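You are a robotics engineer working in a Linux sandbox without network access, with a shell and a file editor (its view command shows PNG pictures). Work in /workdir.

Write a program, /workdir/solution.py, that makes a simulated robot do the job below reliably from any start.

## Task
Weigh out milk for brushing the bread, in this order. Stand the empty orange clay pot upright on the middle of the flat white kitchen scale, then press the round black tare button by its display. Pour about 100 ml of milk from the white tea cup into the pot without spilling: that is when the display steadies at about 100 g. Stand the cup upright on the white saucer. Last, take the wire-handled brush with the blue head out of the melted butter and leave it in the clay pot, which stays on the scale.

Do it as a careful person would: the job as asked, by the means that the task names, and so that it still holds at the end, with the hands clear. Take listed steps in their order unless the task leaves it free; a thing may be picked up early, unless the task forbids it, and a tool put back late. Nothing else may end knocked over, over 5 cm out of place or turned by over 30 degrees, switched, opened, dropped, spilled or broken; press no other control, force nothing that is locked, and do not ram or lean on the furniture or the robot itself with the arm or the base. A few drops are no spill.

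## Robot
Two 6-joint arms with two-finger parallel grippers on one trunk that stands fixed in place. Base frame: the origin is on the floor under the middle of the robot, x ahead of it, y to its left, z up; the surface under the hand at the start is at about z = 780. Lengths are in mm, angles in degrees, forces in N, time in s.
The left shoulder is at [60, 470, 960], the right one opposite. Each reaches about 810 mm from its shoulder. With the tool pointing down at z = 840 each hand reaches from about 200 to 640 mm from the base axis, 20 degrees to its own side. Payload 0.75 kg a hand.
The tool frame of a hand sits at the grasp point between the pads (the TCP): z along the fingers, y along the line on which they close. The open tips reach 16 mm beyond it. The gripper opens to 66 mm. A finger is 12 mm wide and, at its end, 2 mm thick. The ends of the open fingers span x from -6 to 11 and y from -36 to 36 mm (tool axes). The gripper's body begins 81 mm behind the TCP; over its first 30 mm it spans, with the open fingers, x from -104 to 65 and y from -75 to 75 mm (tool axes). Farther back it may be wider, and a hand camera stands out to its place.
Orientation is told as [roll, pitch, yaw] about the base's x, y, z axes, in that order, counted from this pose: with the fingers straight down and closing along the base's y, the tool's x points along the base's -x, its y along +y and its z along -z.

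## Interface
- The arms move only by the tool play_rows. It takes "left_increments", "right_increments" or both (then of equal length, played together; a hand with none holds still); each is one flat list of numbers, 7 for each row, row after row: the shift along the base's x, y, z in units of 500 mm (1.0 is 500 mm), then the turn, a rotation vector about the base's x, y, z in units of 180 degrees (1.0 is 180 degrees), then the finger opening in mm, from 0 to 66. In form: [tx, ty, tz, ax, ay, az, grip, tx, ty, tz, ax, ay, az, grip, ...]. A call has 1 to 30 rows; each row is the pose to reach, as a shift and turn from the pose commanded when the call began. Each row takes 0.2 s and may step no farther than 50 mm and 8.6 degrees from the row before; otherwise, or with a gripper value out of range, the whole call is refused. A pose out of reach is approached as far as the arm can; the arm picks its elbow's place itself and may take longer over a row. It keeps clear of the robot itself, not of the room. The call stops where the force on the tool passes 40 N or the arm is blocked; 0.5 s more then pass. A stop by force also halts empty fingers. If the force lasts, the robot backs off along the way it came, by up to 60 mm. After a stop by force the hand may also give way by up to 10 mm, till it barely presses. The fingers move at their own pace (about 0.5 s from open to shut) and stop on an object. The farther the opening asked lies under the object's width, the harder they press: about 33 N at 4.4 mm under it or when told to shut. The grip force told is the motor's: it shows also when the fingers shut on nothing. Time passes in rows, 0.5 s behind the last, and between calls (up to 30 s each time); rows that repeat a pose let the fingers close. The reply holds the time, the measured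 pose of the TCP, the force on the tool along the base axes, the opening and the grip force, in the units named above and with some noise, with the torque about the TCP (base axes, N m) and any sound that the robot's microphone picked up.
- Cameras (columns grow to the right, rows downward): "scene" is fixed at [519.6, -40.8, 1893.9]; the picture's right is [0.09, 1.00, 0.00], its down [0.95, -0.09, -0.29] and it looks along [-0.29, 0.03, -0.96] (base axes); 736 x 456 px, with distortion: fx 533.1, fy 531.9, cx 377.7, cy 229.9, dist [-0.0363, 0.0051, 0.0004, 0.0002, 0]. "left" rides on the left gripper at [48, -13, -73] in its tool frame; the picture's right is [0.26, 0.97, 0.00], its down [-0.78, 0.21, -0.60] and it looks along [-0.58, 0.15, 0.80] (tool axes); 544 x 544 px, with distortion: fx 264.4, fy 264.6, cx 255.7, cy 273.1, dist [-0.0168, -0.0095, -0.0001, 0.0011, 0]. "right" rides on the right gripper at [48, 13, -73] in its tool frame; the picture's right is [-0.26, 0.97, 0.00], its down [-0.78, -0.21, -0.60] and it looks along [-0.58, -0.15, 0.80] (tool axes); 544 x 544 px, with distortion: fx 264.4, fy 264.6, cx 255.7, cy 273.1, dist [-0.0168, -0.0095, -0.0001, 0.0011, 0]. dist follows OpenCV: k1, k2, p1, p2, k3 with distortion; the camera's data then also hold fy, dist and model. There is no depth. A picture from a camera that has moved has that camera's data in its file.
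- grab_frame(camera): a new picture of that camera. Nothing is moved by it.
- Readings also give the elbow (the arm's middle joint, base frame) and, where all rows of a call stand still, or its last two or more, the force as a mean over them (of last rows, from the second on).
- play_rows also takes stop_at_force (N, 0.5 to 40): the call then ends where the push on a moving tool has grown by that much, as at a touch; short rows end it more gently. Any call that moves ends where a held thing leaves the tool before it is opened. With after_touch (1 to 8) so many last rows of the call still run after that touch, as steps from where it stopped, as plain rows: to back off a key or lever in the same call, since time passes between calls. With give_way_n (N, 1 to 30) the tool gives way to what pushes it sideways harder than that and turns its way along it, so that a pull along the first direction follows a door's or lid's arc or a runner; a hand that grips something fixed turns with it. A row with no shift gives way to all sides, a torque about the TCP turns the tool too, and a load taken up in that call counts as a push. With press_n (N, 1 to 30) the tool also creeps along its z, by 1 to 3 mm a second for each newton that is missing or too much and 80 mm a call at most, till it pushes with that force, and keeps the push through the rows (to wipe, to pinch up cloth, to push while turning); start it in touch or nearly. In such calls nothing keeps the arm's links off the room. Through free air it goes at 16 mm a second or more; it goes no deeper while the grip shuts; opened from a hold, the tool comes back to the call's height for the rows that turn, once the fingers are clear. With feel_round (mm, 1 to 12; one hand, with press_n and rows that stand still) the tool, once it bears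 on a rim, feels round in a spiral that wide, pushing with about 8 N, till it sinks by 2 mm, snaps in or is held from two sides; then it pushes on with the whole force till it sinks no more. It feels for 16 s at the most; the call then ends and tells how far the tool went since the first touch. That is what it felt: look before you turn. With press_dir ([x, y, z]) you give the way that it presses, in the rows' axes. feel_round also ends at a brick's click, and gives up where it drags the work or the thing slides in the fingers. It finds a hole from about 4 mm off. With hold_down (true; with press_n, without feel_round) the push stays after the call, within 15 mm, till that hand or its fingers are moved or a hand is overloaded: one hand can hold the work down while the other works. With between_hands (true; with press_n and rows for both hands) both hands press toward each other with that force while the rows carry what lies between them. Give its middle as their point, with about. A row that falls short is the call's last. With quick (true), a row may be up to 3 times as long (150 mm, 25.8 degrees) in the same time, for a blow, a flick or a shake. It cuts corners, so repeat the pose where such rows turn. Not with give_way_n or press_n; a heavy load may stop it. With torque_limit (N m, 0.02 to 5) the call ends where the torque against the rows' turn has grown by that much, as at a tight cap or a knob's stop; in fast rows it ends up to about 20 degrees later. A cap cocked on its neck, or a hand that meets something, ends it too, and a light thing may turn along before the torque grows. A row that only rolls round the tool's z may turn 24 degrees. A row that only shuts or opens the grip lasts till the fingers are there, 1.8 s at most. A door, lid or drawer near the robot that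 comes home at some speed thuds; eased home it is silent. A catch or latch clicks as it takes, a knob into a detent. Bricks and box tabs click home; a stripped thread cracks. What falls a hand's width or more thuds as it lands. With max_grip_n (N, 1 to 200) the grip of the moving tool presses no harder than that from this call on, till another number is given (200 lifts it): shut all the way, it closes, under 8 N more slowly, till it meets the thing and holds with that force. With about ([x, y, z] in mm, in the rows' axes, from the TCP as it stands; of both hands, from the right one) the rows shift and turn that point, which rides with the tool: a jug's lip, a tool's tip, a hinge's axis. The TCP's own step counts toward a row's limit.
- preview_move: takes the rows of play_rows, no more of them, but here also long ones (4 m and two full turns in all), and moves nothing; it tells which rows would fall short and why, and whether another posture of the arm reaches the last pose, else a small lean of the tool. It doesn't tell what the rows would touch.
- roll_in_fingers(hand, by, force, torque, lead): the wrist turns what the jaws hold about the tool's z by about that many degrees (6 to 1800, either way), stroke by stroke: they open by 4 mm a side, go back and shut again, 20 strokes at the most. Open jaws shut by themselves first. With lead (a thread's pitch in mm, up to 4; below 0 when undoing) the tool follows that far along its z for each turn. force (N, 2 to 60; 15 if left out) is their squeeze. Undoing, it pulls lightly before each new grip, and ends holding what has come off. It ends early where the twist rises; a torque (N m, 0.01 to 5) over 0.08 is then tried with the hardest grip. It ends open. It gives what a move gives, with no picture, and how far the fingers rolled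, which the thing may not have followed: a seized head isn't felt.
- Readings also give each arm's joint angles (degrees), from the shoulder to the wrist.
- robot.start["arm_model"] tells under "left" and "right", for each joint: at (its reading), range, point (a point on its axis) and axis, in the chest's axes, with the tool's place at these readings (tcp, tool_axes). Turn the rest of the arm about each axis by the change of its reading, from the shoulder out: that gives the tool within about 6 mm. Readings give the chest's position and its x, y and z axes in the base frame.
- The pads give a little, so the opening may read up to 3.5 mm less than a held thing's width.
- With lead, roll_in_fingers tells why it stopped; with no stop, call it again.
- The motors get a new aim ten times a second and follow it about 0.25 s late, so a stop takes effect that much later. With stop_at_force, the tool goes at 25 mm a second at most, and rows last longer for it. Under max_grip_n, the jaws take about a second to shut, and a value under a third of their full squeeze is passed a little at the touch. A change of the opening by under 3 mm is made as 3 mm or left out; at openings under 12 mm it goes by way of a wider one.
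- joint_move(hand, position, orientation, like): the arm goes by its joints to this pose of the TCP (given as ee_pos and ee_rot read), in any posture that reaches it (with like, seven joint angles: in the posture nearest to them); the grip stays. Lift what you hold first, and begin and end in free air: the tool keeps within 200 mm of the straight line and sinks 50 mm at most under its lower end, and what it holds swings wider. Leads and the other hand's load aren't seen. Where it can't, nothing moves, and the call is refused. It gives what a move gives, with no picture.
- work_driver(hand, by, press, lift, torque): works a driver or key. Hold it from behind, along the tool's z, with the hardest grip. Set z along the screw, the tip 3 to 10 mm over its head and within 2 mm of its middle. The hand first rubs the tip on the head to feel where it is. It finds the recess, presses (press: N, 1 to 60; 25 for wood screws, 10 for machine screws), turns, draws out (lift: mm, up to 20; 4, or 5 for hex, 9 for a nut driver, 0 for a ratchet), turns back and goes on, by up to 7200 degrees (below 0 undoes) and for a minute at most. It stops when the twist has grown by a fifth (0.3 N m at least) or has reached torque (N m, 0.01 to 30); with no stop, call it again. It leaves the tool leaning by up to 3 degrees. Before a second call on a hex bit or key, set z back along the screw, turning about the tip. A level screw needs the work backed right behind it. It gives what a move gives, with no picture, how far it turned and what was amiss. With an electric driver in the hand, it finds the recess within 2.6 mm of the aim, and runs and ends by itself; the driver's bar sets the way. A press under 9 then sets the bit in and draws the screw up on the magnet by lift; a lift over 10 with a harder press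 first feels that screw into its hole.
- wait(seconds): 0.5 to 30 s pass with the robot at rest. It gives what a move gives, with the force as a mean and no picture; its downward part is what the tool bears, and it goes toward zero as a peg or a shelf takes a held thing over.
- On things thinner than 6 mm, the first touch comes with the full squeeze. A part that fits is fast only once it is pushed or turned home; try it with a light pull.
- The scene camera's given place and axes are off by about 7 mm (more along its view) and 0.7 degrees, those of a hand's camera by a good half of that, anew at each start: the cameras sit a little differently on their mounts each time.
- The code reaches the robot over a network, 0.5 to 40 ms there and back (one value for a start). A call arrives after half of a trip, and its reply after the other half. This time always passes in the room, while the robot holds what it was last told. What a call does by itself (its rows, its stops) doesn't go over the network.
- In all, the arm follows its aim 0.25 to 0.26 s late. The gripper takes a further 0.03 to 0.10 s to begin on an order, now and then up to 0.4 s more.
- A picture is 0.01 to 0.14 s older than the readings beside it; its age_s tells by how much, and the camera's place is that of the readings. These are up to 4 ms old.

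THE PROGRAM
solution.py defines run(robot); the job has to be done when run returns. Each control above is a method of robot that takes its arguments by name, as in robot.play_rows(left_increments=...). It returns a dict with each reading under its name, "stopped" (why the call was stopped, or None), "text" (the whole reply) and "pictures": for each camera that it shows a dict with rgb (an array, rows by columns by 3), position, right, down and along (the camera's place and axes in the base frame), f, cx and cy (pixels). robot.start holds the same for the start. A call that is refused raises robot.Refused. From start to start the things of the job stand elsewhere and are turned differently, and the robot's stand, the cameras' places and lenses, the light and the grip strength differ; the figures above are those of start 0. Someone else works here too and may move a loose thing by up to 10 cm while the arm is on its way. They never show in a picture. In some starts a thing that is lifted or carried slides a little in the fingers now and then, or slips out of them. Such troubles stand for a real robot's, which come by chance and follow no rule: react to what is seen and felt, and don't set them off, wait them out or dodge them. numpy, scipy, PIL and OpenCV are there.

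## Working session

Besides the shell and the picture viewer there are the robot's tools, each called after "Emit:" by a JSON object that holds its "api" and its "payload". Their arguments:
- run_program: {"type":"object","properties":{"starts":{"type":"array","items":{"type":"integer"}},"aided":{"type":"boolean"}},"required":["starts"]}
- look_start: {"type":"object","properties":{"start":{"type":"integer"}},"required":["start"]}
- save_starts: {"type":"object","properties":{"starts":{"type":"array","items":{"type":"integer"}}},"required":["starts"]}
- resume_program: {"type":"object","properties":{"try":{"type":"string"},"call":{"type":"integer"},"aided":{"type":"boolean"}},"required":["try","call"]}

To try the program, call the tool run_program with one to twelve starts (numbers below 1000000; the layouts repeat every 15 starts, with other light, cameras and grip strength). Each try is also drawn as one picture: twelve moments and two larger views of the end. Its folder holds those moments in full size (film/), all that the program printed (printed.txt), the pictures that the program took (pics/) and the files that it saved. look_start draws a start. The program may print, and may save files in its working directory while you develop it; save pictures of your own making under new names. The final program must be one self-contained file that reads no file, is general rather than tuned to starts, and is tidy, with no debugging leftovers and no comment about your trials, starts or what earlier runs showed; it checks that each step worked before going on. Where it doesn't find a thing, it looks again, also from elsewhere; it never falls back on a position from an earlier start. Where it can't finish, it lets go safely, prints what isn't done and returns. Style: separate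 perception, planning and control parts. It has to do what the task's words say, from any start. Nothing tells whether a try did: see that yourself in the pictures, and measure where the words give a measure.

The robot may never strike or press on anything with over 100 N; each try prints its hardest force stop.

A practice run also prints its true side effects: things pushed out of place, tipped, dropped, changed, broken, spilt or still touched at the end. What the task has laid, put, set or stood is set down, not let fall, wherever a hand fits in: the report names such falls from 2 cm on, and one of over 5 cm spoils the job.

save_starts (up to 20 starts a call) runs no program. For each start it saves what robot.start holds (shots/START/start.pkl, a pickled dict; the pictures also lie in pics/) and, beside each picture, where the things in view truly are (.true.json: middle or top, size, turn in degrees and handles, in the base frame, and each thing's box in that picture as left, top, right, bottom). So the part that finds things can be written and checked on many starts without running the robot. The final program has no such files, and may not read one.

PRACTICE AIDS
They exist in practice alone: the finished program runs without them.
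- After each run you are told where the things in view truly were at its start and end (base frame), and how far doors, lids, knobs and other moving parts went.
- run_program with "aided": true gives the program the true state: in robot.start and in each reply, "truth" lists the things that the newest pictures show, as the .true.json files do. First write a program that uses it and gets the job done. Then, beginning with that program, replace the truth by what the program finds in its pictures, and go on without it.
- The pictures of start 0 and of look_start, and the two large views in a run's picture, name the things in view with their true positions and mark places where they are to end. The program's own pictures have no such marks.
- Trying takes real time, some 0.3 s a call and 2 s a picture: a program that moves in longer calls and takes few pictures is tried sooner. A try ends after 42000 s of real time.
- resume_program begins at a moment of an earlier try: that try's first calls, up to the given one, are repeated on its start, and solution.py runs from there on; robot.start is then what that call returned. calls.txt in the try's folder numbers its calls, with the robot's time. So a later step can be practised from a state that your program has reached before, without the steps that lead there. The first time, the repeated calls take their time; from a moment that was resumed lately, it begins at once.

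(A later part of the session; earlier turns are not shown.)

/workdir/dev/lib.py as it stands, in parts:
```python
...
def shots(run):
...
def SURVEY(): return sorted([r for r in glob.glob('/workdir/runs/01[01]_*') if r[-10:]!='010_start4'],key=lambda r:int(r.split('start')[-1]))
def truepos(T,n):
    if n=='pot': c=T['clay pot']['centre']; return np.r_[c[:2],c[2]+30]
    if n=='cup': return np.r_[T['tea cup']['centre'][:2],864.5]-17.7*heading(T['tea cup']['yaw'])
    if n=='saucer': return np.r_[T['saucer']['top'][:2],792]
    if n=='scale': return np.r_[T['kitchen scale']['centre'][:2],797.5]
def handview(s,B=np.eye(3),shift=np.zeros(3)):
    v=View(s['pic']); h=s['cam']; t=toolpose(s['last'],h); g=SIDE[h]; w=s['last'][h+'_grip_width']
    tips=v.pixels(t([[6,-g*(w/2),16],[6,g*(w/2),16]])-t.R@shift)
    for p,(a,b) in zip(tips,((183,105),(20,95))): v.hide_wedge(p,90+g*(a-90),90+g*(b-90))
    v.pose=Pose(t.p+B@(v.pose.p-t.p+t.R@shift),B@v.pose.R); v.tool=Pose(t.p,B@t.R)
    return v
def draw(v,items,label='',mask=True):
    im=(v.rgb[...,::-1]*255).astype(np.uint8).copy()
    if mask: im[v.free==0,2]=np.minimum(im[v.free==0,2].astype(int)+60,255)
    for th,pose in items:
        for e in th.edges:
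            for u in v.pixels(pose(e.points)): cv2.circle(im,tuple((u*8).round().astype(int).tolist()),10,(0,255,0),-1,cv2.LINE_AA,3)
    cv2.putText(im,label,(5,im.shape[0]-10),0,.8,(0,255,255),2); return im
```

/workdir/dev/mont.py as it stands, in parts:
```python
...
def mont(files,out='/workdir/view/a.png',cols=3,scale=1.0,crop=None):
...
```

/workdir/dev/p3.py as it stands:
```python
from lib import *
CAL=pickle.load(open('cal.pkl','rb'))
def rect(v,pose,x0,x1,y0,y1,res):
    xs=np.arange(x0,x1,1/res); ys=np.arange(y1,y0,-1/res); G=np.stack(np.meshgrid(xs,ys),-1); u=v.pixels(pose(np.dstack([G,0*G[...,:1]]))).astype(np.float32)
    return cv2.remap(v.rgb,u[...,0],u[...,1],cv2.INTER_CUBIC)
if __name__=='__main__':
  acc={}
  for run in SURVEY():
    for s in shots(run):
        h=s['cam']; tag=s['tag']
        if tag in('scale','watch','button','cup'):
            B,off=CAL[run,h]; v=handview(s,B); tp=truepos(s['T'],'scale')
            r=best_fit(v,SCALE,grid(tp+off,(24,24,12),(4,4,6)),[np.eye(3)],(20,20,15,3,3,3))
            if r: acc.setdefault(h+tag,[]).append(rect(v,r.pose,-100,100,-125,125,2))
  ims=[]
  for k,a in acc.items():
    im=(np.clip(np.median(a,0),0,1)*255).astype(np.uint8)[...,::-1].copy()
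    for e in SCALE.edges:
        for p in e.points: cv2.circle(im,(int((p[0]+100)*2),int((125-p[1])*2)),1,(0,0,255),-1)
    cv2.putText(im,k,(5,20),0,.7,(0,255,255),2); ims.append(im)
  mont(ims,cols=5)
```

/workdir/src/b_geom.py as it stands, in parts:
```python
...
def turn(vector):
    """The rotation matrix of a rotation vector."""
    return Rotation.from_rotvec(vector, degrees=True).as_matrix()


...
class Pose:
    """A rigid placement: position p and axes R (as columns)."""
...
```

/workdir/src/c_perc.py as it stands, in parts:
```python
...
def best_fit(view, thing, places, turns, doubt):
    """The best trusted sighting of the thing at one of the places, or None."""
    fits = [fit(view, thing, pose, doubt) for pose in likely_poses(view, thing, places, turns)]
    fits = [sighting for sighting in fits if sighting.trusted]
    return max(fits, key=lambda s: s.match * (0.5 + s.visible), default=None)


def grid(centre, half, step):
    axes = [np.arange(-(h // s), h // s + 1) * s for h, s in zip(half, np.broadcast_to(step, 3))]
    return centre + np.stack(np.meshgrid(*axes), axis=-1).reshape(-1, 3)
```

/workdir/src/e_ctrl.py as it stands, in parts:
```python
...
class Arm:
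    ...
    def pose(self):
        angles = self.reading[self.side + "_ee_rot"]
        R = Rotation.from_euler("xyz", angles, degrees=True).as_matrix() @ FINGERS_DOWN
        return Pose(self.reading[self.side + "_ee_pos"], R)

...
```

Emit:
{"api": "run_program", "payload": {"starts": [0], "aided": true}}

```text
start 0: the program ran to its end; ended at 42 s after 75 calls; force stops 0; side effects: tea cup is still touched; scale is still touched; picture: runs/013_start0/film.png
truly, at the start (base frame, mm): clay pot middle [272.0, 298.0, 812.0], turned -71.0 degrees; kitchen scale pan top [360.0, 18.0, 798.0], turned 0.0 degrees; kitchen scale tare button middle [415.0, -86.0, 799.0], slid to -0.0 (shut 0.0, open 2.0); tea cup middle [322.0, -221.0, 823.0], turned -83.0 degrees; saucer top [377.0, -440.0, 784.0], turned 20.0 degrees; basting brush middle [509.0, 250.0, 831.0], turned 44.0 degrees; kitchen scale middle [360.0, 0.0, 789.0], turned 0.0 degrees; melted butter bowl middle [480.0, 220.0, 802.0], turned -90.0 degrees; bell pepper strip middle [504.0, 58.0, 811.0], turned 83.0 degrees; bell pepper strip middle [513.0, 36.0, 805.0], turned -47.0 degrees; bell pepper strip middle [511.0, 63.0, 803.0], turned -111.0 degrees; bell pepper strip middle [512.0, 75.0, 808.0], turned 56.0 degrees; bell pepper strip middle [518.0, 57.0, 805.0], turned 66.0 degrees; bell pepper strip middle [521.0, 46.0, 800.0], turned 109.0 degrees; bell pepper strip middle [532.0, 62.0, 809.0], turned -106.0 degrees; bell pepper strip middle [536.0, 42.0, 801.0], turned 20.0 degrees
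truly, at the end (base frame, mm): clay pot middle [272.0, 298.0, 812.0], turned -71.0 degrees; kitchen scale pan top [360.0, 18.0, 798.0], turned 0.0 degrees; kitchen scale tare button middle [415.0, -86.0, 799.0], slid to -0.0 (shut 0.0, open 2.0); tea cup middle [328.0, -200.0, 837.0], turned -80.0 degrees; saucer top [377.0, -440.0, 784.0], turned 20.0 degrees; basting brush middle [509.0, 250.0, 831.0], turned 44.0 degrees; kitchen scale middle [360.0, 0.0, 789.0], turned 0.0 degrees; bell pepper strip middle [504.0, 58.0, 811.0], turned 83.0 degrees; bell pepper strip middle [512.0, 75.0, 808.0], turned 56.0 degrees; bell pepper strip middle [511.0, 63.0, 803.0], turned -111.0 degrees; bell pepper strip middle [518.0, 57.0, 805.0], turned 66.0 degrees; bell pepper strip middle [513.0, 36.0, 805.0], turned -47.0 degrees; bell pepper strip middle [521.0, 46.0, 800.0], turned 109.0 degrees; bell pepper strip middle [532.0, 62.0, 809.0], turned -106.0 degrees; bell pepper strip middle [534.0, 53.0, 795.0], turned 36.0 degrees; bell pepper bowl middle [535.0, 54.0, 799.0], turned -90.0 degrees
truly, parts that move: kitchen scale tare button slides from 0 (shut) to 2 (open) mm: -0 at the start, -0 to -0 on the way, -0 at the end
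```

```bash
cd /workdir/dev; cat > v1.py <<'E'
from p3 import *
ims=[]
S=shots('/workdir/runs/013_start0')
P=None
for s in S:
    v=handview(s)
    if P is None: P=best_fit(v,SCALE,grid(truepos(s['T'],'scale'),(40,40,24),(4,4,6)),[turn(y*Z) for y in(-4,0,4)],(20,20,15,5,5,5)).pose
    r=fit(v,SCALE,P,(5,5,5,2,2,2)); P=r.pose
    im=(np.clip(rect(v,P@Pose(DISPLAY),-34,34,-15,15,4),0,1)*255).astype(np.uint8)[...,::-1].copy(); cv2.putText(im,'%d'%s['i'],(2,14),0,.5,(0,0,255),1); ims.append(im)
ims.append(cv2.resize(draw(v,[(SCALE,P)])[:240],None,fx=.5,fy=.5))
mont(ims,cols=6)
E
python v1.py
```

```text
(no output)
```

View /workdir/view/a.png

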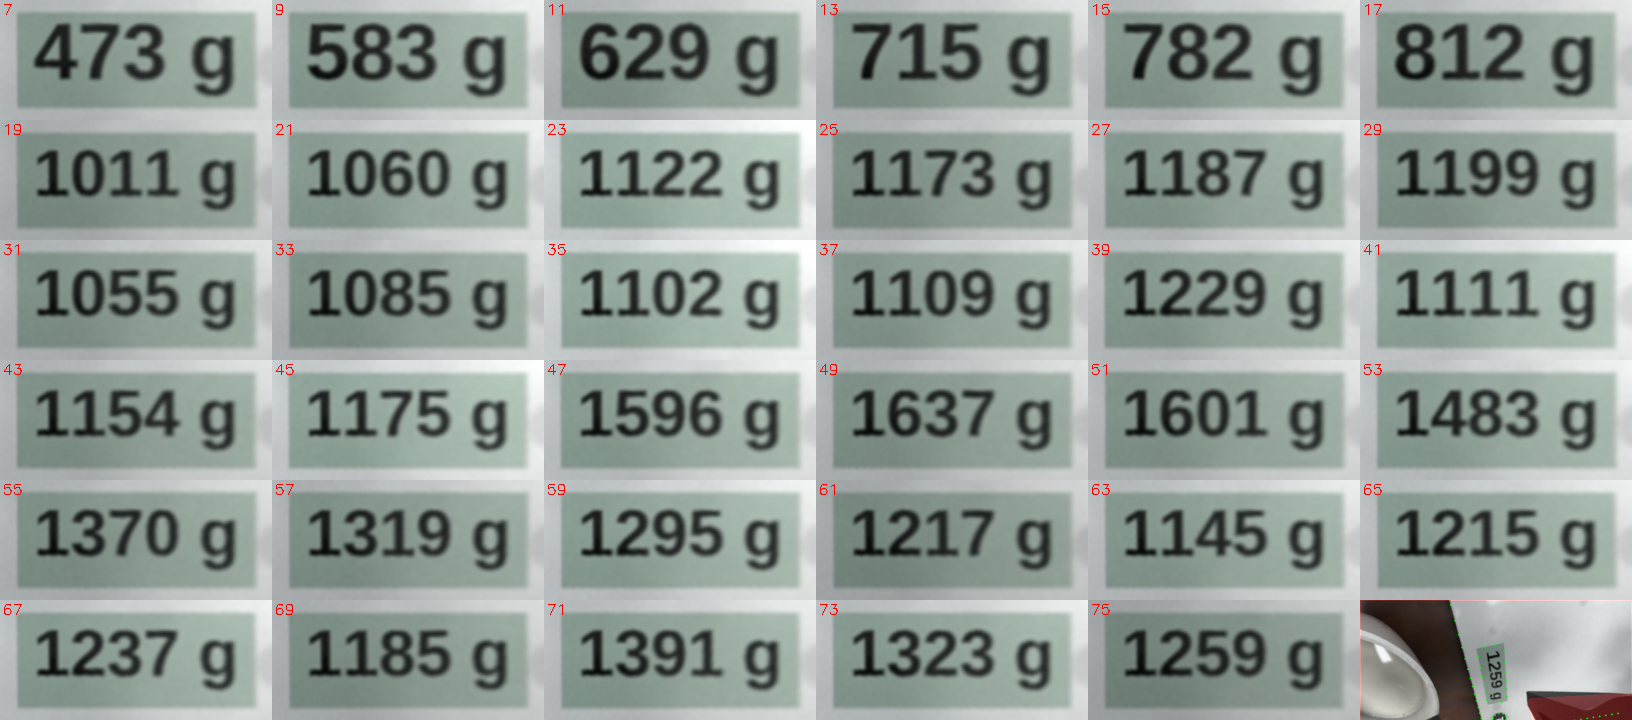

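```bash
cd /workdir/dev; cat > g1.py <<'E'
from p3 import *
from scipy.optimize import least_squares
S=shots('/workdir/runs/013_start0')
lab=[473,583,629,715,782,812,1011,1060,1122,1173,1187,1199,1055,1085,1102,1109,1229,1111,1154,1175,1596,1637,1601,1483,1370,1319,1295,1217,1145,1215,1237,1185,1391,1323,1259]
P=None; D=[]
for s,n in zip(S,lab):
    v=handview(s)
    if P is None: P=best_fit(v,SCALE,grid(truepos(s['T'],'scale'),(40,40,24),(4,4,6)),[turn(y*Z) for y in(-4,0,4)],(20,20,15,5,5,5)).pose
    P=fit(v,SCALE,P,(5,5,5,2,2,2)).pose
    g=rect(v,P@Pose(DISPLAY),-28,28,-10.5,10.5,3).mean(2)
    xs=np.linspace(-1,1,g.shape[1]); top=np.r_[g[:2],g[-2:]].mean(0); bg=np.polyval(np.polyfit(xs,top,1),xs)
    D.append((n,1-g/bg))
G={'0':[[(27,6),(17,10),(11,24),(11,45),(17,59),(27,64),(38,59),(44,45),(44,24),(38,10),(27,6)]],
'1':[[(12,52),(30,64),(30,5)],[(12,5),(48,5)]],
'2':[[(11,53),(18,62),(30,64),(41,59),(44,49),(36,36),(16,18),(10,5),(47,5)]],
'3':[[(11,55),(19,63),(31,64),(42,57),(41,44),(26,35),(42,29),(45,16),(35,6),(19,6),(10,15)]],
'4':[[(40,5),(40,64),(34,63),(7,20),(50,19)]],
'5':[[(44,63),(15,63),(13,35),(30,41),(42,35),(46,22),(39,9),(26,5),(11,13)]],
'6':[[(43,57),(31,64),(18,59),(11,42),(12,20),(19,8),(30,5),(42,11),(45,24),(40,36),(29,40),(15,32)]],
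'7':[[(9,63),(46,63),(33,41),(25,22),(22,5)]],
'8':[[(27,36),(14,45),(14,58),(27,65),(41,58),(41,45),(27,36),(12,27),(12,12),(27,4),(43,12),(43,27),(27,36)]],
'9':[[(12,12),(24,5),(37,10),(44,27),(43,49),(36,61),(25,64),(13,58),(10,45),(15,33),(26,29),(40,37)]],
'g':[[(47,48),(47,0),(41,-13),(29,-16),(14,-10)],[(45,38),(30,49),(16,44),(11,27),(16,10),(30,5),(45,15)]]}
xs=np.arange(-28,28,1/3); ys=np.arange(10.5,-10.5,-1/3); XX,YY=np.meshgrid(xs,ys)
def dist(st,x,y):
    d=np.full(x.shape,1e3)
    for s in st:
        s=np.array(s,float)
        for a,b in zip(s,s[1:]):
            e=b-a; t=np.clip(((x-a[0])*e[0]+(y-a[1])*e[1])/(e@e+1e-9),0,1); d=np.minimum(d,np.hypot(x-a[0]-t*e[0],y-a[1]-t*e[1]))
    return d
def glyph(st,g,n,k):
    x0,y0,em=g[3:6] if n<1000 else g[6:9]; L=len(str(n)); W=55.6*L+27.8+61.1
    x=(XX-x0)/em*100+W/2-(55.6*k+(27.8 if k==L else 0)); y=(YY-y0)/em*100
    m=(x>-8)&(x<66); o=np.zeros(XX.shape); o[m]=np.clip(.5+(g[0]-dist(st,x[m],y[m]))/2,0,1); return o
def blur(a,g): return g[2]*ndimage.gaussian_filter(a,(abs(g[1])*3,abs(g[9])*3))
def render(n,g): return blur(sum(glyph(G[c],g,n,k) for k,c in enumerate(str(n)+'g')),g)
g=np.array([6.3,.7,.8,0,-5,20,0,-4,16.5,.8])
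for it in range(2):
    g=least_squares(lambda g:np.concatenate([(render(n,g)-p).ravel() for n,p in D[:12]]),g,diff_step=None,max_nfev=8).x; print(np.round(g,2).tolist())
    for c in G:
        use=[(n,p) for n,p in D if c in str(n)+'g'][:6]
        base=[p-blur(sum(glyph(G[e],g,n,k) for k,e in enumerate(str(n)+'g') if e!=c),g) for n,p in use]
        x0=np.concatenate([np.ravel(s) for s in G[c]]).astype(float); cut=np.cumsum([len(s) for s in G[c]])[:-1]
        un=lambda x:np.split(x.reshape(-1,2),cut)
        f=lambda x:np.r_[np.concatenate([(blur(sum(glyph(un(x),g,n,k) for k,e in enumerate(str(n)+'g') if e==c),g)-b).ravel() for (n,_),b in zip(use,base)]),.05*(x-x0)]
        G[c]=un(least_squares(f,x0,max_nfev=6).x)
for c in G: G[c]=[s.round().astype(int) for s in G[c]]; print(repr(c)+': "'+' | '.join(' '.join('%d,%d'%tuple(p) for p in s) for s in G[c])+'",')
pickle.dump((G,g),open('glyph.pkl','wb'))
mont([cv2.cvtColor((np.clip(np.r_[p,render(n,g),.5+2*(p-render(n,g))],0,1)*255).astype(np.uint8),cv2.COLOR_GRAY2BGR) for n,p in D[:8]],cols=4,scale=2)
E
time python g1.py
```

```text
[5.94, 0.47, 0.74, -0.17, -4.77, 20.1, -0.07, -3.85, 16.55, 0.47]
[5.73, 0.48, 0.77, -0.15, -4.74, 20.08, -0.07, -3.86, 16.54, 0.46]
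'0': "23,5 15,10 11,23 11,49 16,61 28,64 38,61 44,49 44,22 40,10 31,5",
'1': "12,56 31,64 30,7 | 11,5 48,5",
'2': "10,55 19,63 30,64 41,60 44,50 39,39 15,17 8,6 46,6",
'3': "10,55 20,63 34,64 44,56 42,43 26,34 43,27 47,15 37,5 19,5 9,14",
'4': "39,4 40,64 31,61 6,20 50,19",
'5': "43,64 13,63 11,36 30,40 43,36 47,18 38,7 22,4 10,13",
'6': "43,58 31,64 18,61 10,45 11,19 18,8 30,4 43,9 47,25 41,36 30,39 14,34",
'7': "10,64 46,63 31,35 25,22 21,4",
'8': "20,34 10,51 15,61 29,65 44,58 43,43 17,33 9,23 12,9 27,3 43,8 47,22 34,38",
'9': "12,11 23,4 38,8 46,24 44,53 36,62 25,65 13,59 9,46 14,33 24,29 41,34",
'g': "46,48 47,-5 39,-14 26,-17 13,-11 | 48,42 26,48 14,44 10,27 14,9 25,5 46,11",
real	0m29.936s
user	0m45.651s
sys	0m0.790s
```

View /workdir/view/a.png

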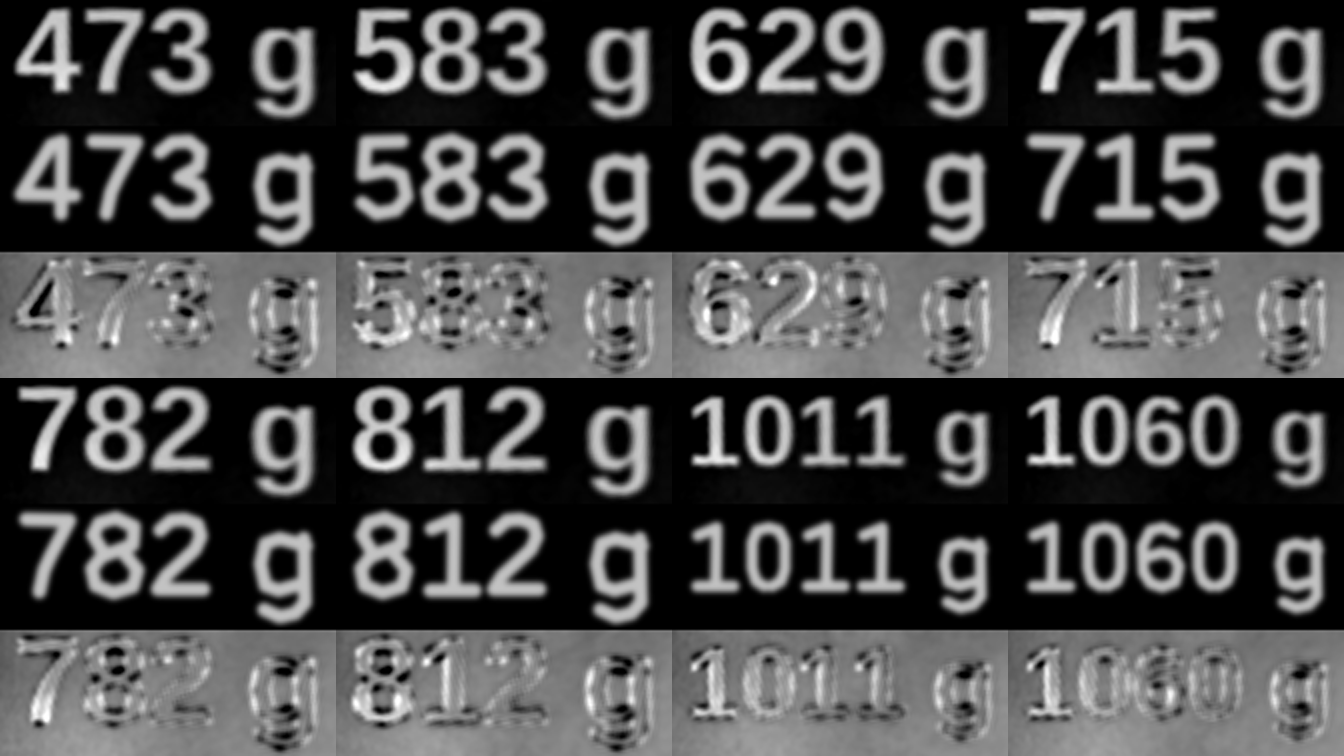

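```bash
cd /workdir/dev; python - <<'E'
s=open('g1.py').read()
s=s.replace("    d=np.full(x.shape,1e3)\n","    d=np.full(x.shape,1e3); x=x/1.25\n").replace("s=np.array(s,float)\n","s=np.array(s,float)/[1.25,1]\n").replace("g=np.array([6.3,","g=np.array([5.3,")
s+='''
for run,i,n in(('013_start0',None,None),):
    pass
out={}
for run in SURVEY():
    for s in shots(run):
        if s['tag'] in('watch','button'):
            B,off=CAL[run,s['cam']]; v=handview(s,B)
            r=best_fit(v,SCALE,grid(truepos(s['T'],'scale')+off,(24,24,12),(4,4,6)),[np.eye(3)],(20,20,15,4,4,4))
            if r is None: continue
            q=rect(v,r.pose@Pose(DISPLAY),-28,28,-10.5,10.5,3).mean(2); p=1-q/np.median(q[:,12:30])
            def f(x):
                h=g.copy(); h[[1,9,2,3,4,5]]=x[:6]; return (render(0,h)+x[6]-p)[:,15:-15].ravel()
            x=least_squares(f,[1,1,.8,0,-5,21,0],max_nfev=12).x; out.setdefault(s['tag'],[]).append(x)
for k,a in out.items(): print(k); print(np.array2string(np.array(a),formatter={'float':lambda v:'%5.2f'%v}))
'''
open('g1.py','w').write(s)
E
time python g1.py
```

```text
[5.31, 0.46, 0.74, -0.18, -4.78, 20.11, -0.08, -3.86, 16.56, 0.44]
[5.03, 0.46, 0.77, -0.16, -4.76, 20.11, -0.09, -3.87, 16.55, 0.46]
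'0': "24,4 16,9 11,22 11,49 16,61 28,65 39,61 44,49 44,23 39,9 30,4",
'1': "12,56 30,65 30,6 | 11,5 48,5",
'2': "11,55 18,63 32,64 41,60 44,49 40,39 16,18 9,5 46,6",
'3': "11,55 19,63 34,64 43,57 42,44 26,34 43,28 46,15 38,5 18,5 9,15",
'4': "40,4 40,64 31,61 6,20 50,19",
'5': "43,64 13,64 12,35 31,41 43,35 46,18 38,6 20,5 10,14",
'6': "43,58 35,64 20,63 11,49 12,18 19,6 32,4 43,9 46,24 42,36 32,39 10,33",
'7': "10,64 46,64 29,31 24,20 22,4",
'8': "21,34 11,50 15,62 30,65 43,59 43,44 22,34 10,26 12,9 28,3 43,8 47,23 34,38",
'9': "12,12 22,4 37,7 45,23 44,53 37,62 25,65 14,60 10,48 13,34 22,29 41,33",
'g': "47,48 46,-7 38,-15 23,-16 13,-10 | 47,43 25,48 14,45 10,28 14,9 23,5 47,11",
watch
[[ 0.60  0.90  0.69  0.97 -5.23 21.44 -0.00]
 [ 0.67  1.05  0.65  0.93 -5.17 21.34 -0.01]
 [ 0.55  0.86  0.68  0.86 -5.23 21.42 -0.01]
 [ 0.58  0.87  0.69  0.98 -5.22 21.46 -0.01]
 [ 0.62  0.90  0.69  0.94 -5.19 21.47 -0.01]
 [ 0.69  1.16  0.60  0.93 -5.15 21.34 -0.03]
 [ 0.61  0.93  0.68  1.18 -5.23 21.42  0.00]
 [ 0.74  1.24  0.62  1.22 -5.21 21.27 -0.00]
 [ 0.56  0.80  0.71  1.02 -5.25 21.47 -0.01]
 [ 0.62  0.94  0.66  1.05 -5.19 21.41  0.00]
 [ 0.67  1.04  0.64  1.07 -5.20 21.41  0.00]
 [ 0.53  0.77  0.73  1.05 -5.25 21.54 -0.01]
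 [ 0.61  0.91  0.66  0.97 -5.27 21.43 -0.01]
 [ 0.59  0.91  0.67  1.06 -5.22 21.44 -0.00]]
button
[[ 0.42  0.54  0.23  0.17 -5.40 22.05  0.14]
 [ 0.52  0.59  0.33  0.14 -5.46 21.52  0.23]
 [ 0.68  0.60  0.26  0.15 -4.97 22.06  0.14]
 [-0.31 -0.45  0.18 -0.10 -5.43 22.07  0.06]
 [-0.34 -0.37  0.19 -0.03 -5.34 22.24  0.10]
 [-0.31 -0.27  0.22  0.01 -5.35 21.98 -0.00]
 [ 0.62  0.51  0.30  0.26 -5.06 22.17  0.10]
 [-0.38 -0.36  0.19  0.03 -5.16 22.19  0.11]
 [ 0.58  0.36  0.28  0.19 -5.02 21.97  0.04]
 [ 0.50  0.52  0.25  0.29 -5.23 22.23  0.12]
 [12.77 12.40 -4.44 -2.56  0.63 13.28  0.34]
 [ 0.62  0.62  0.24  0.21 -5.44 21.92  0.16]
 [ 0.36  0.41  0.29  0.12 -5.26 21.98  0.14]
 [-0.36 -0.29  0.21  0.07 -5.18 22.05  0.05]]
real	0m32.756s
user	0m56.685s
sys	0m0.871s
```

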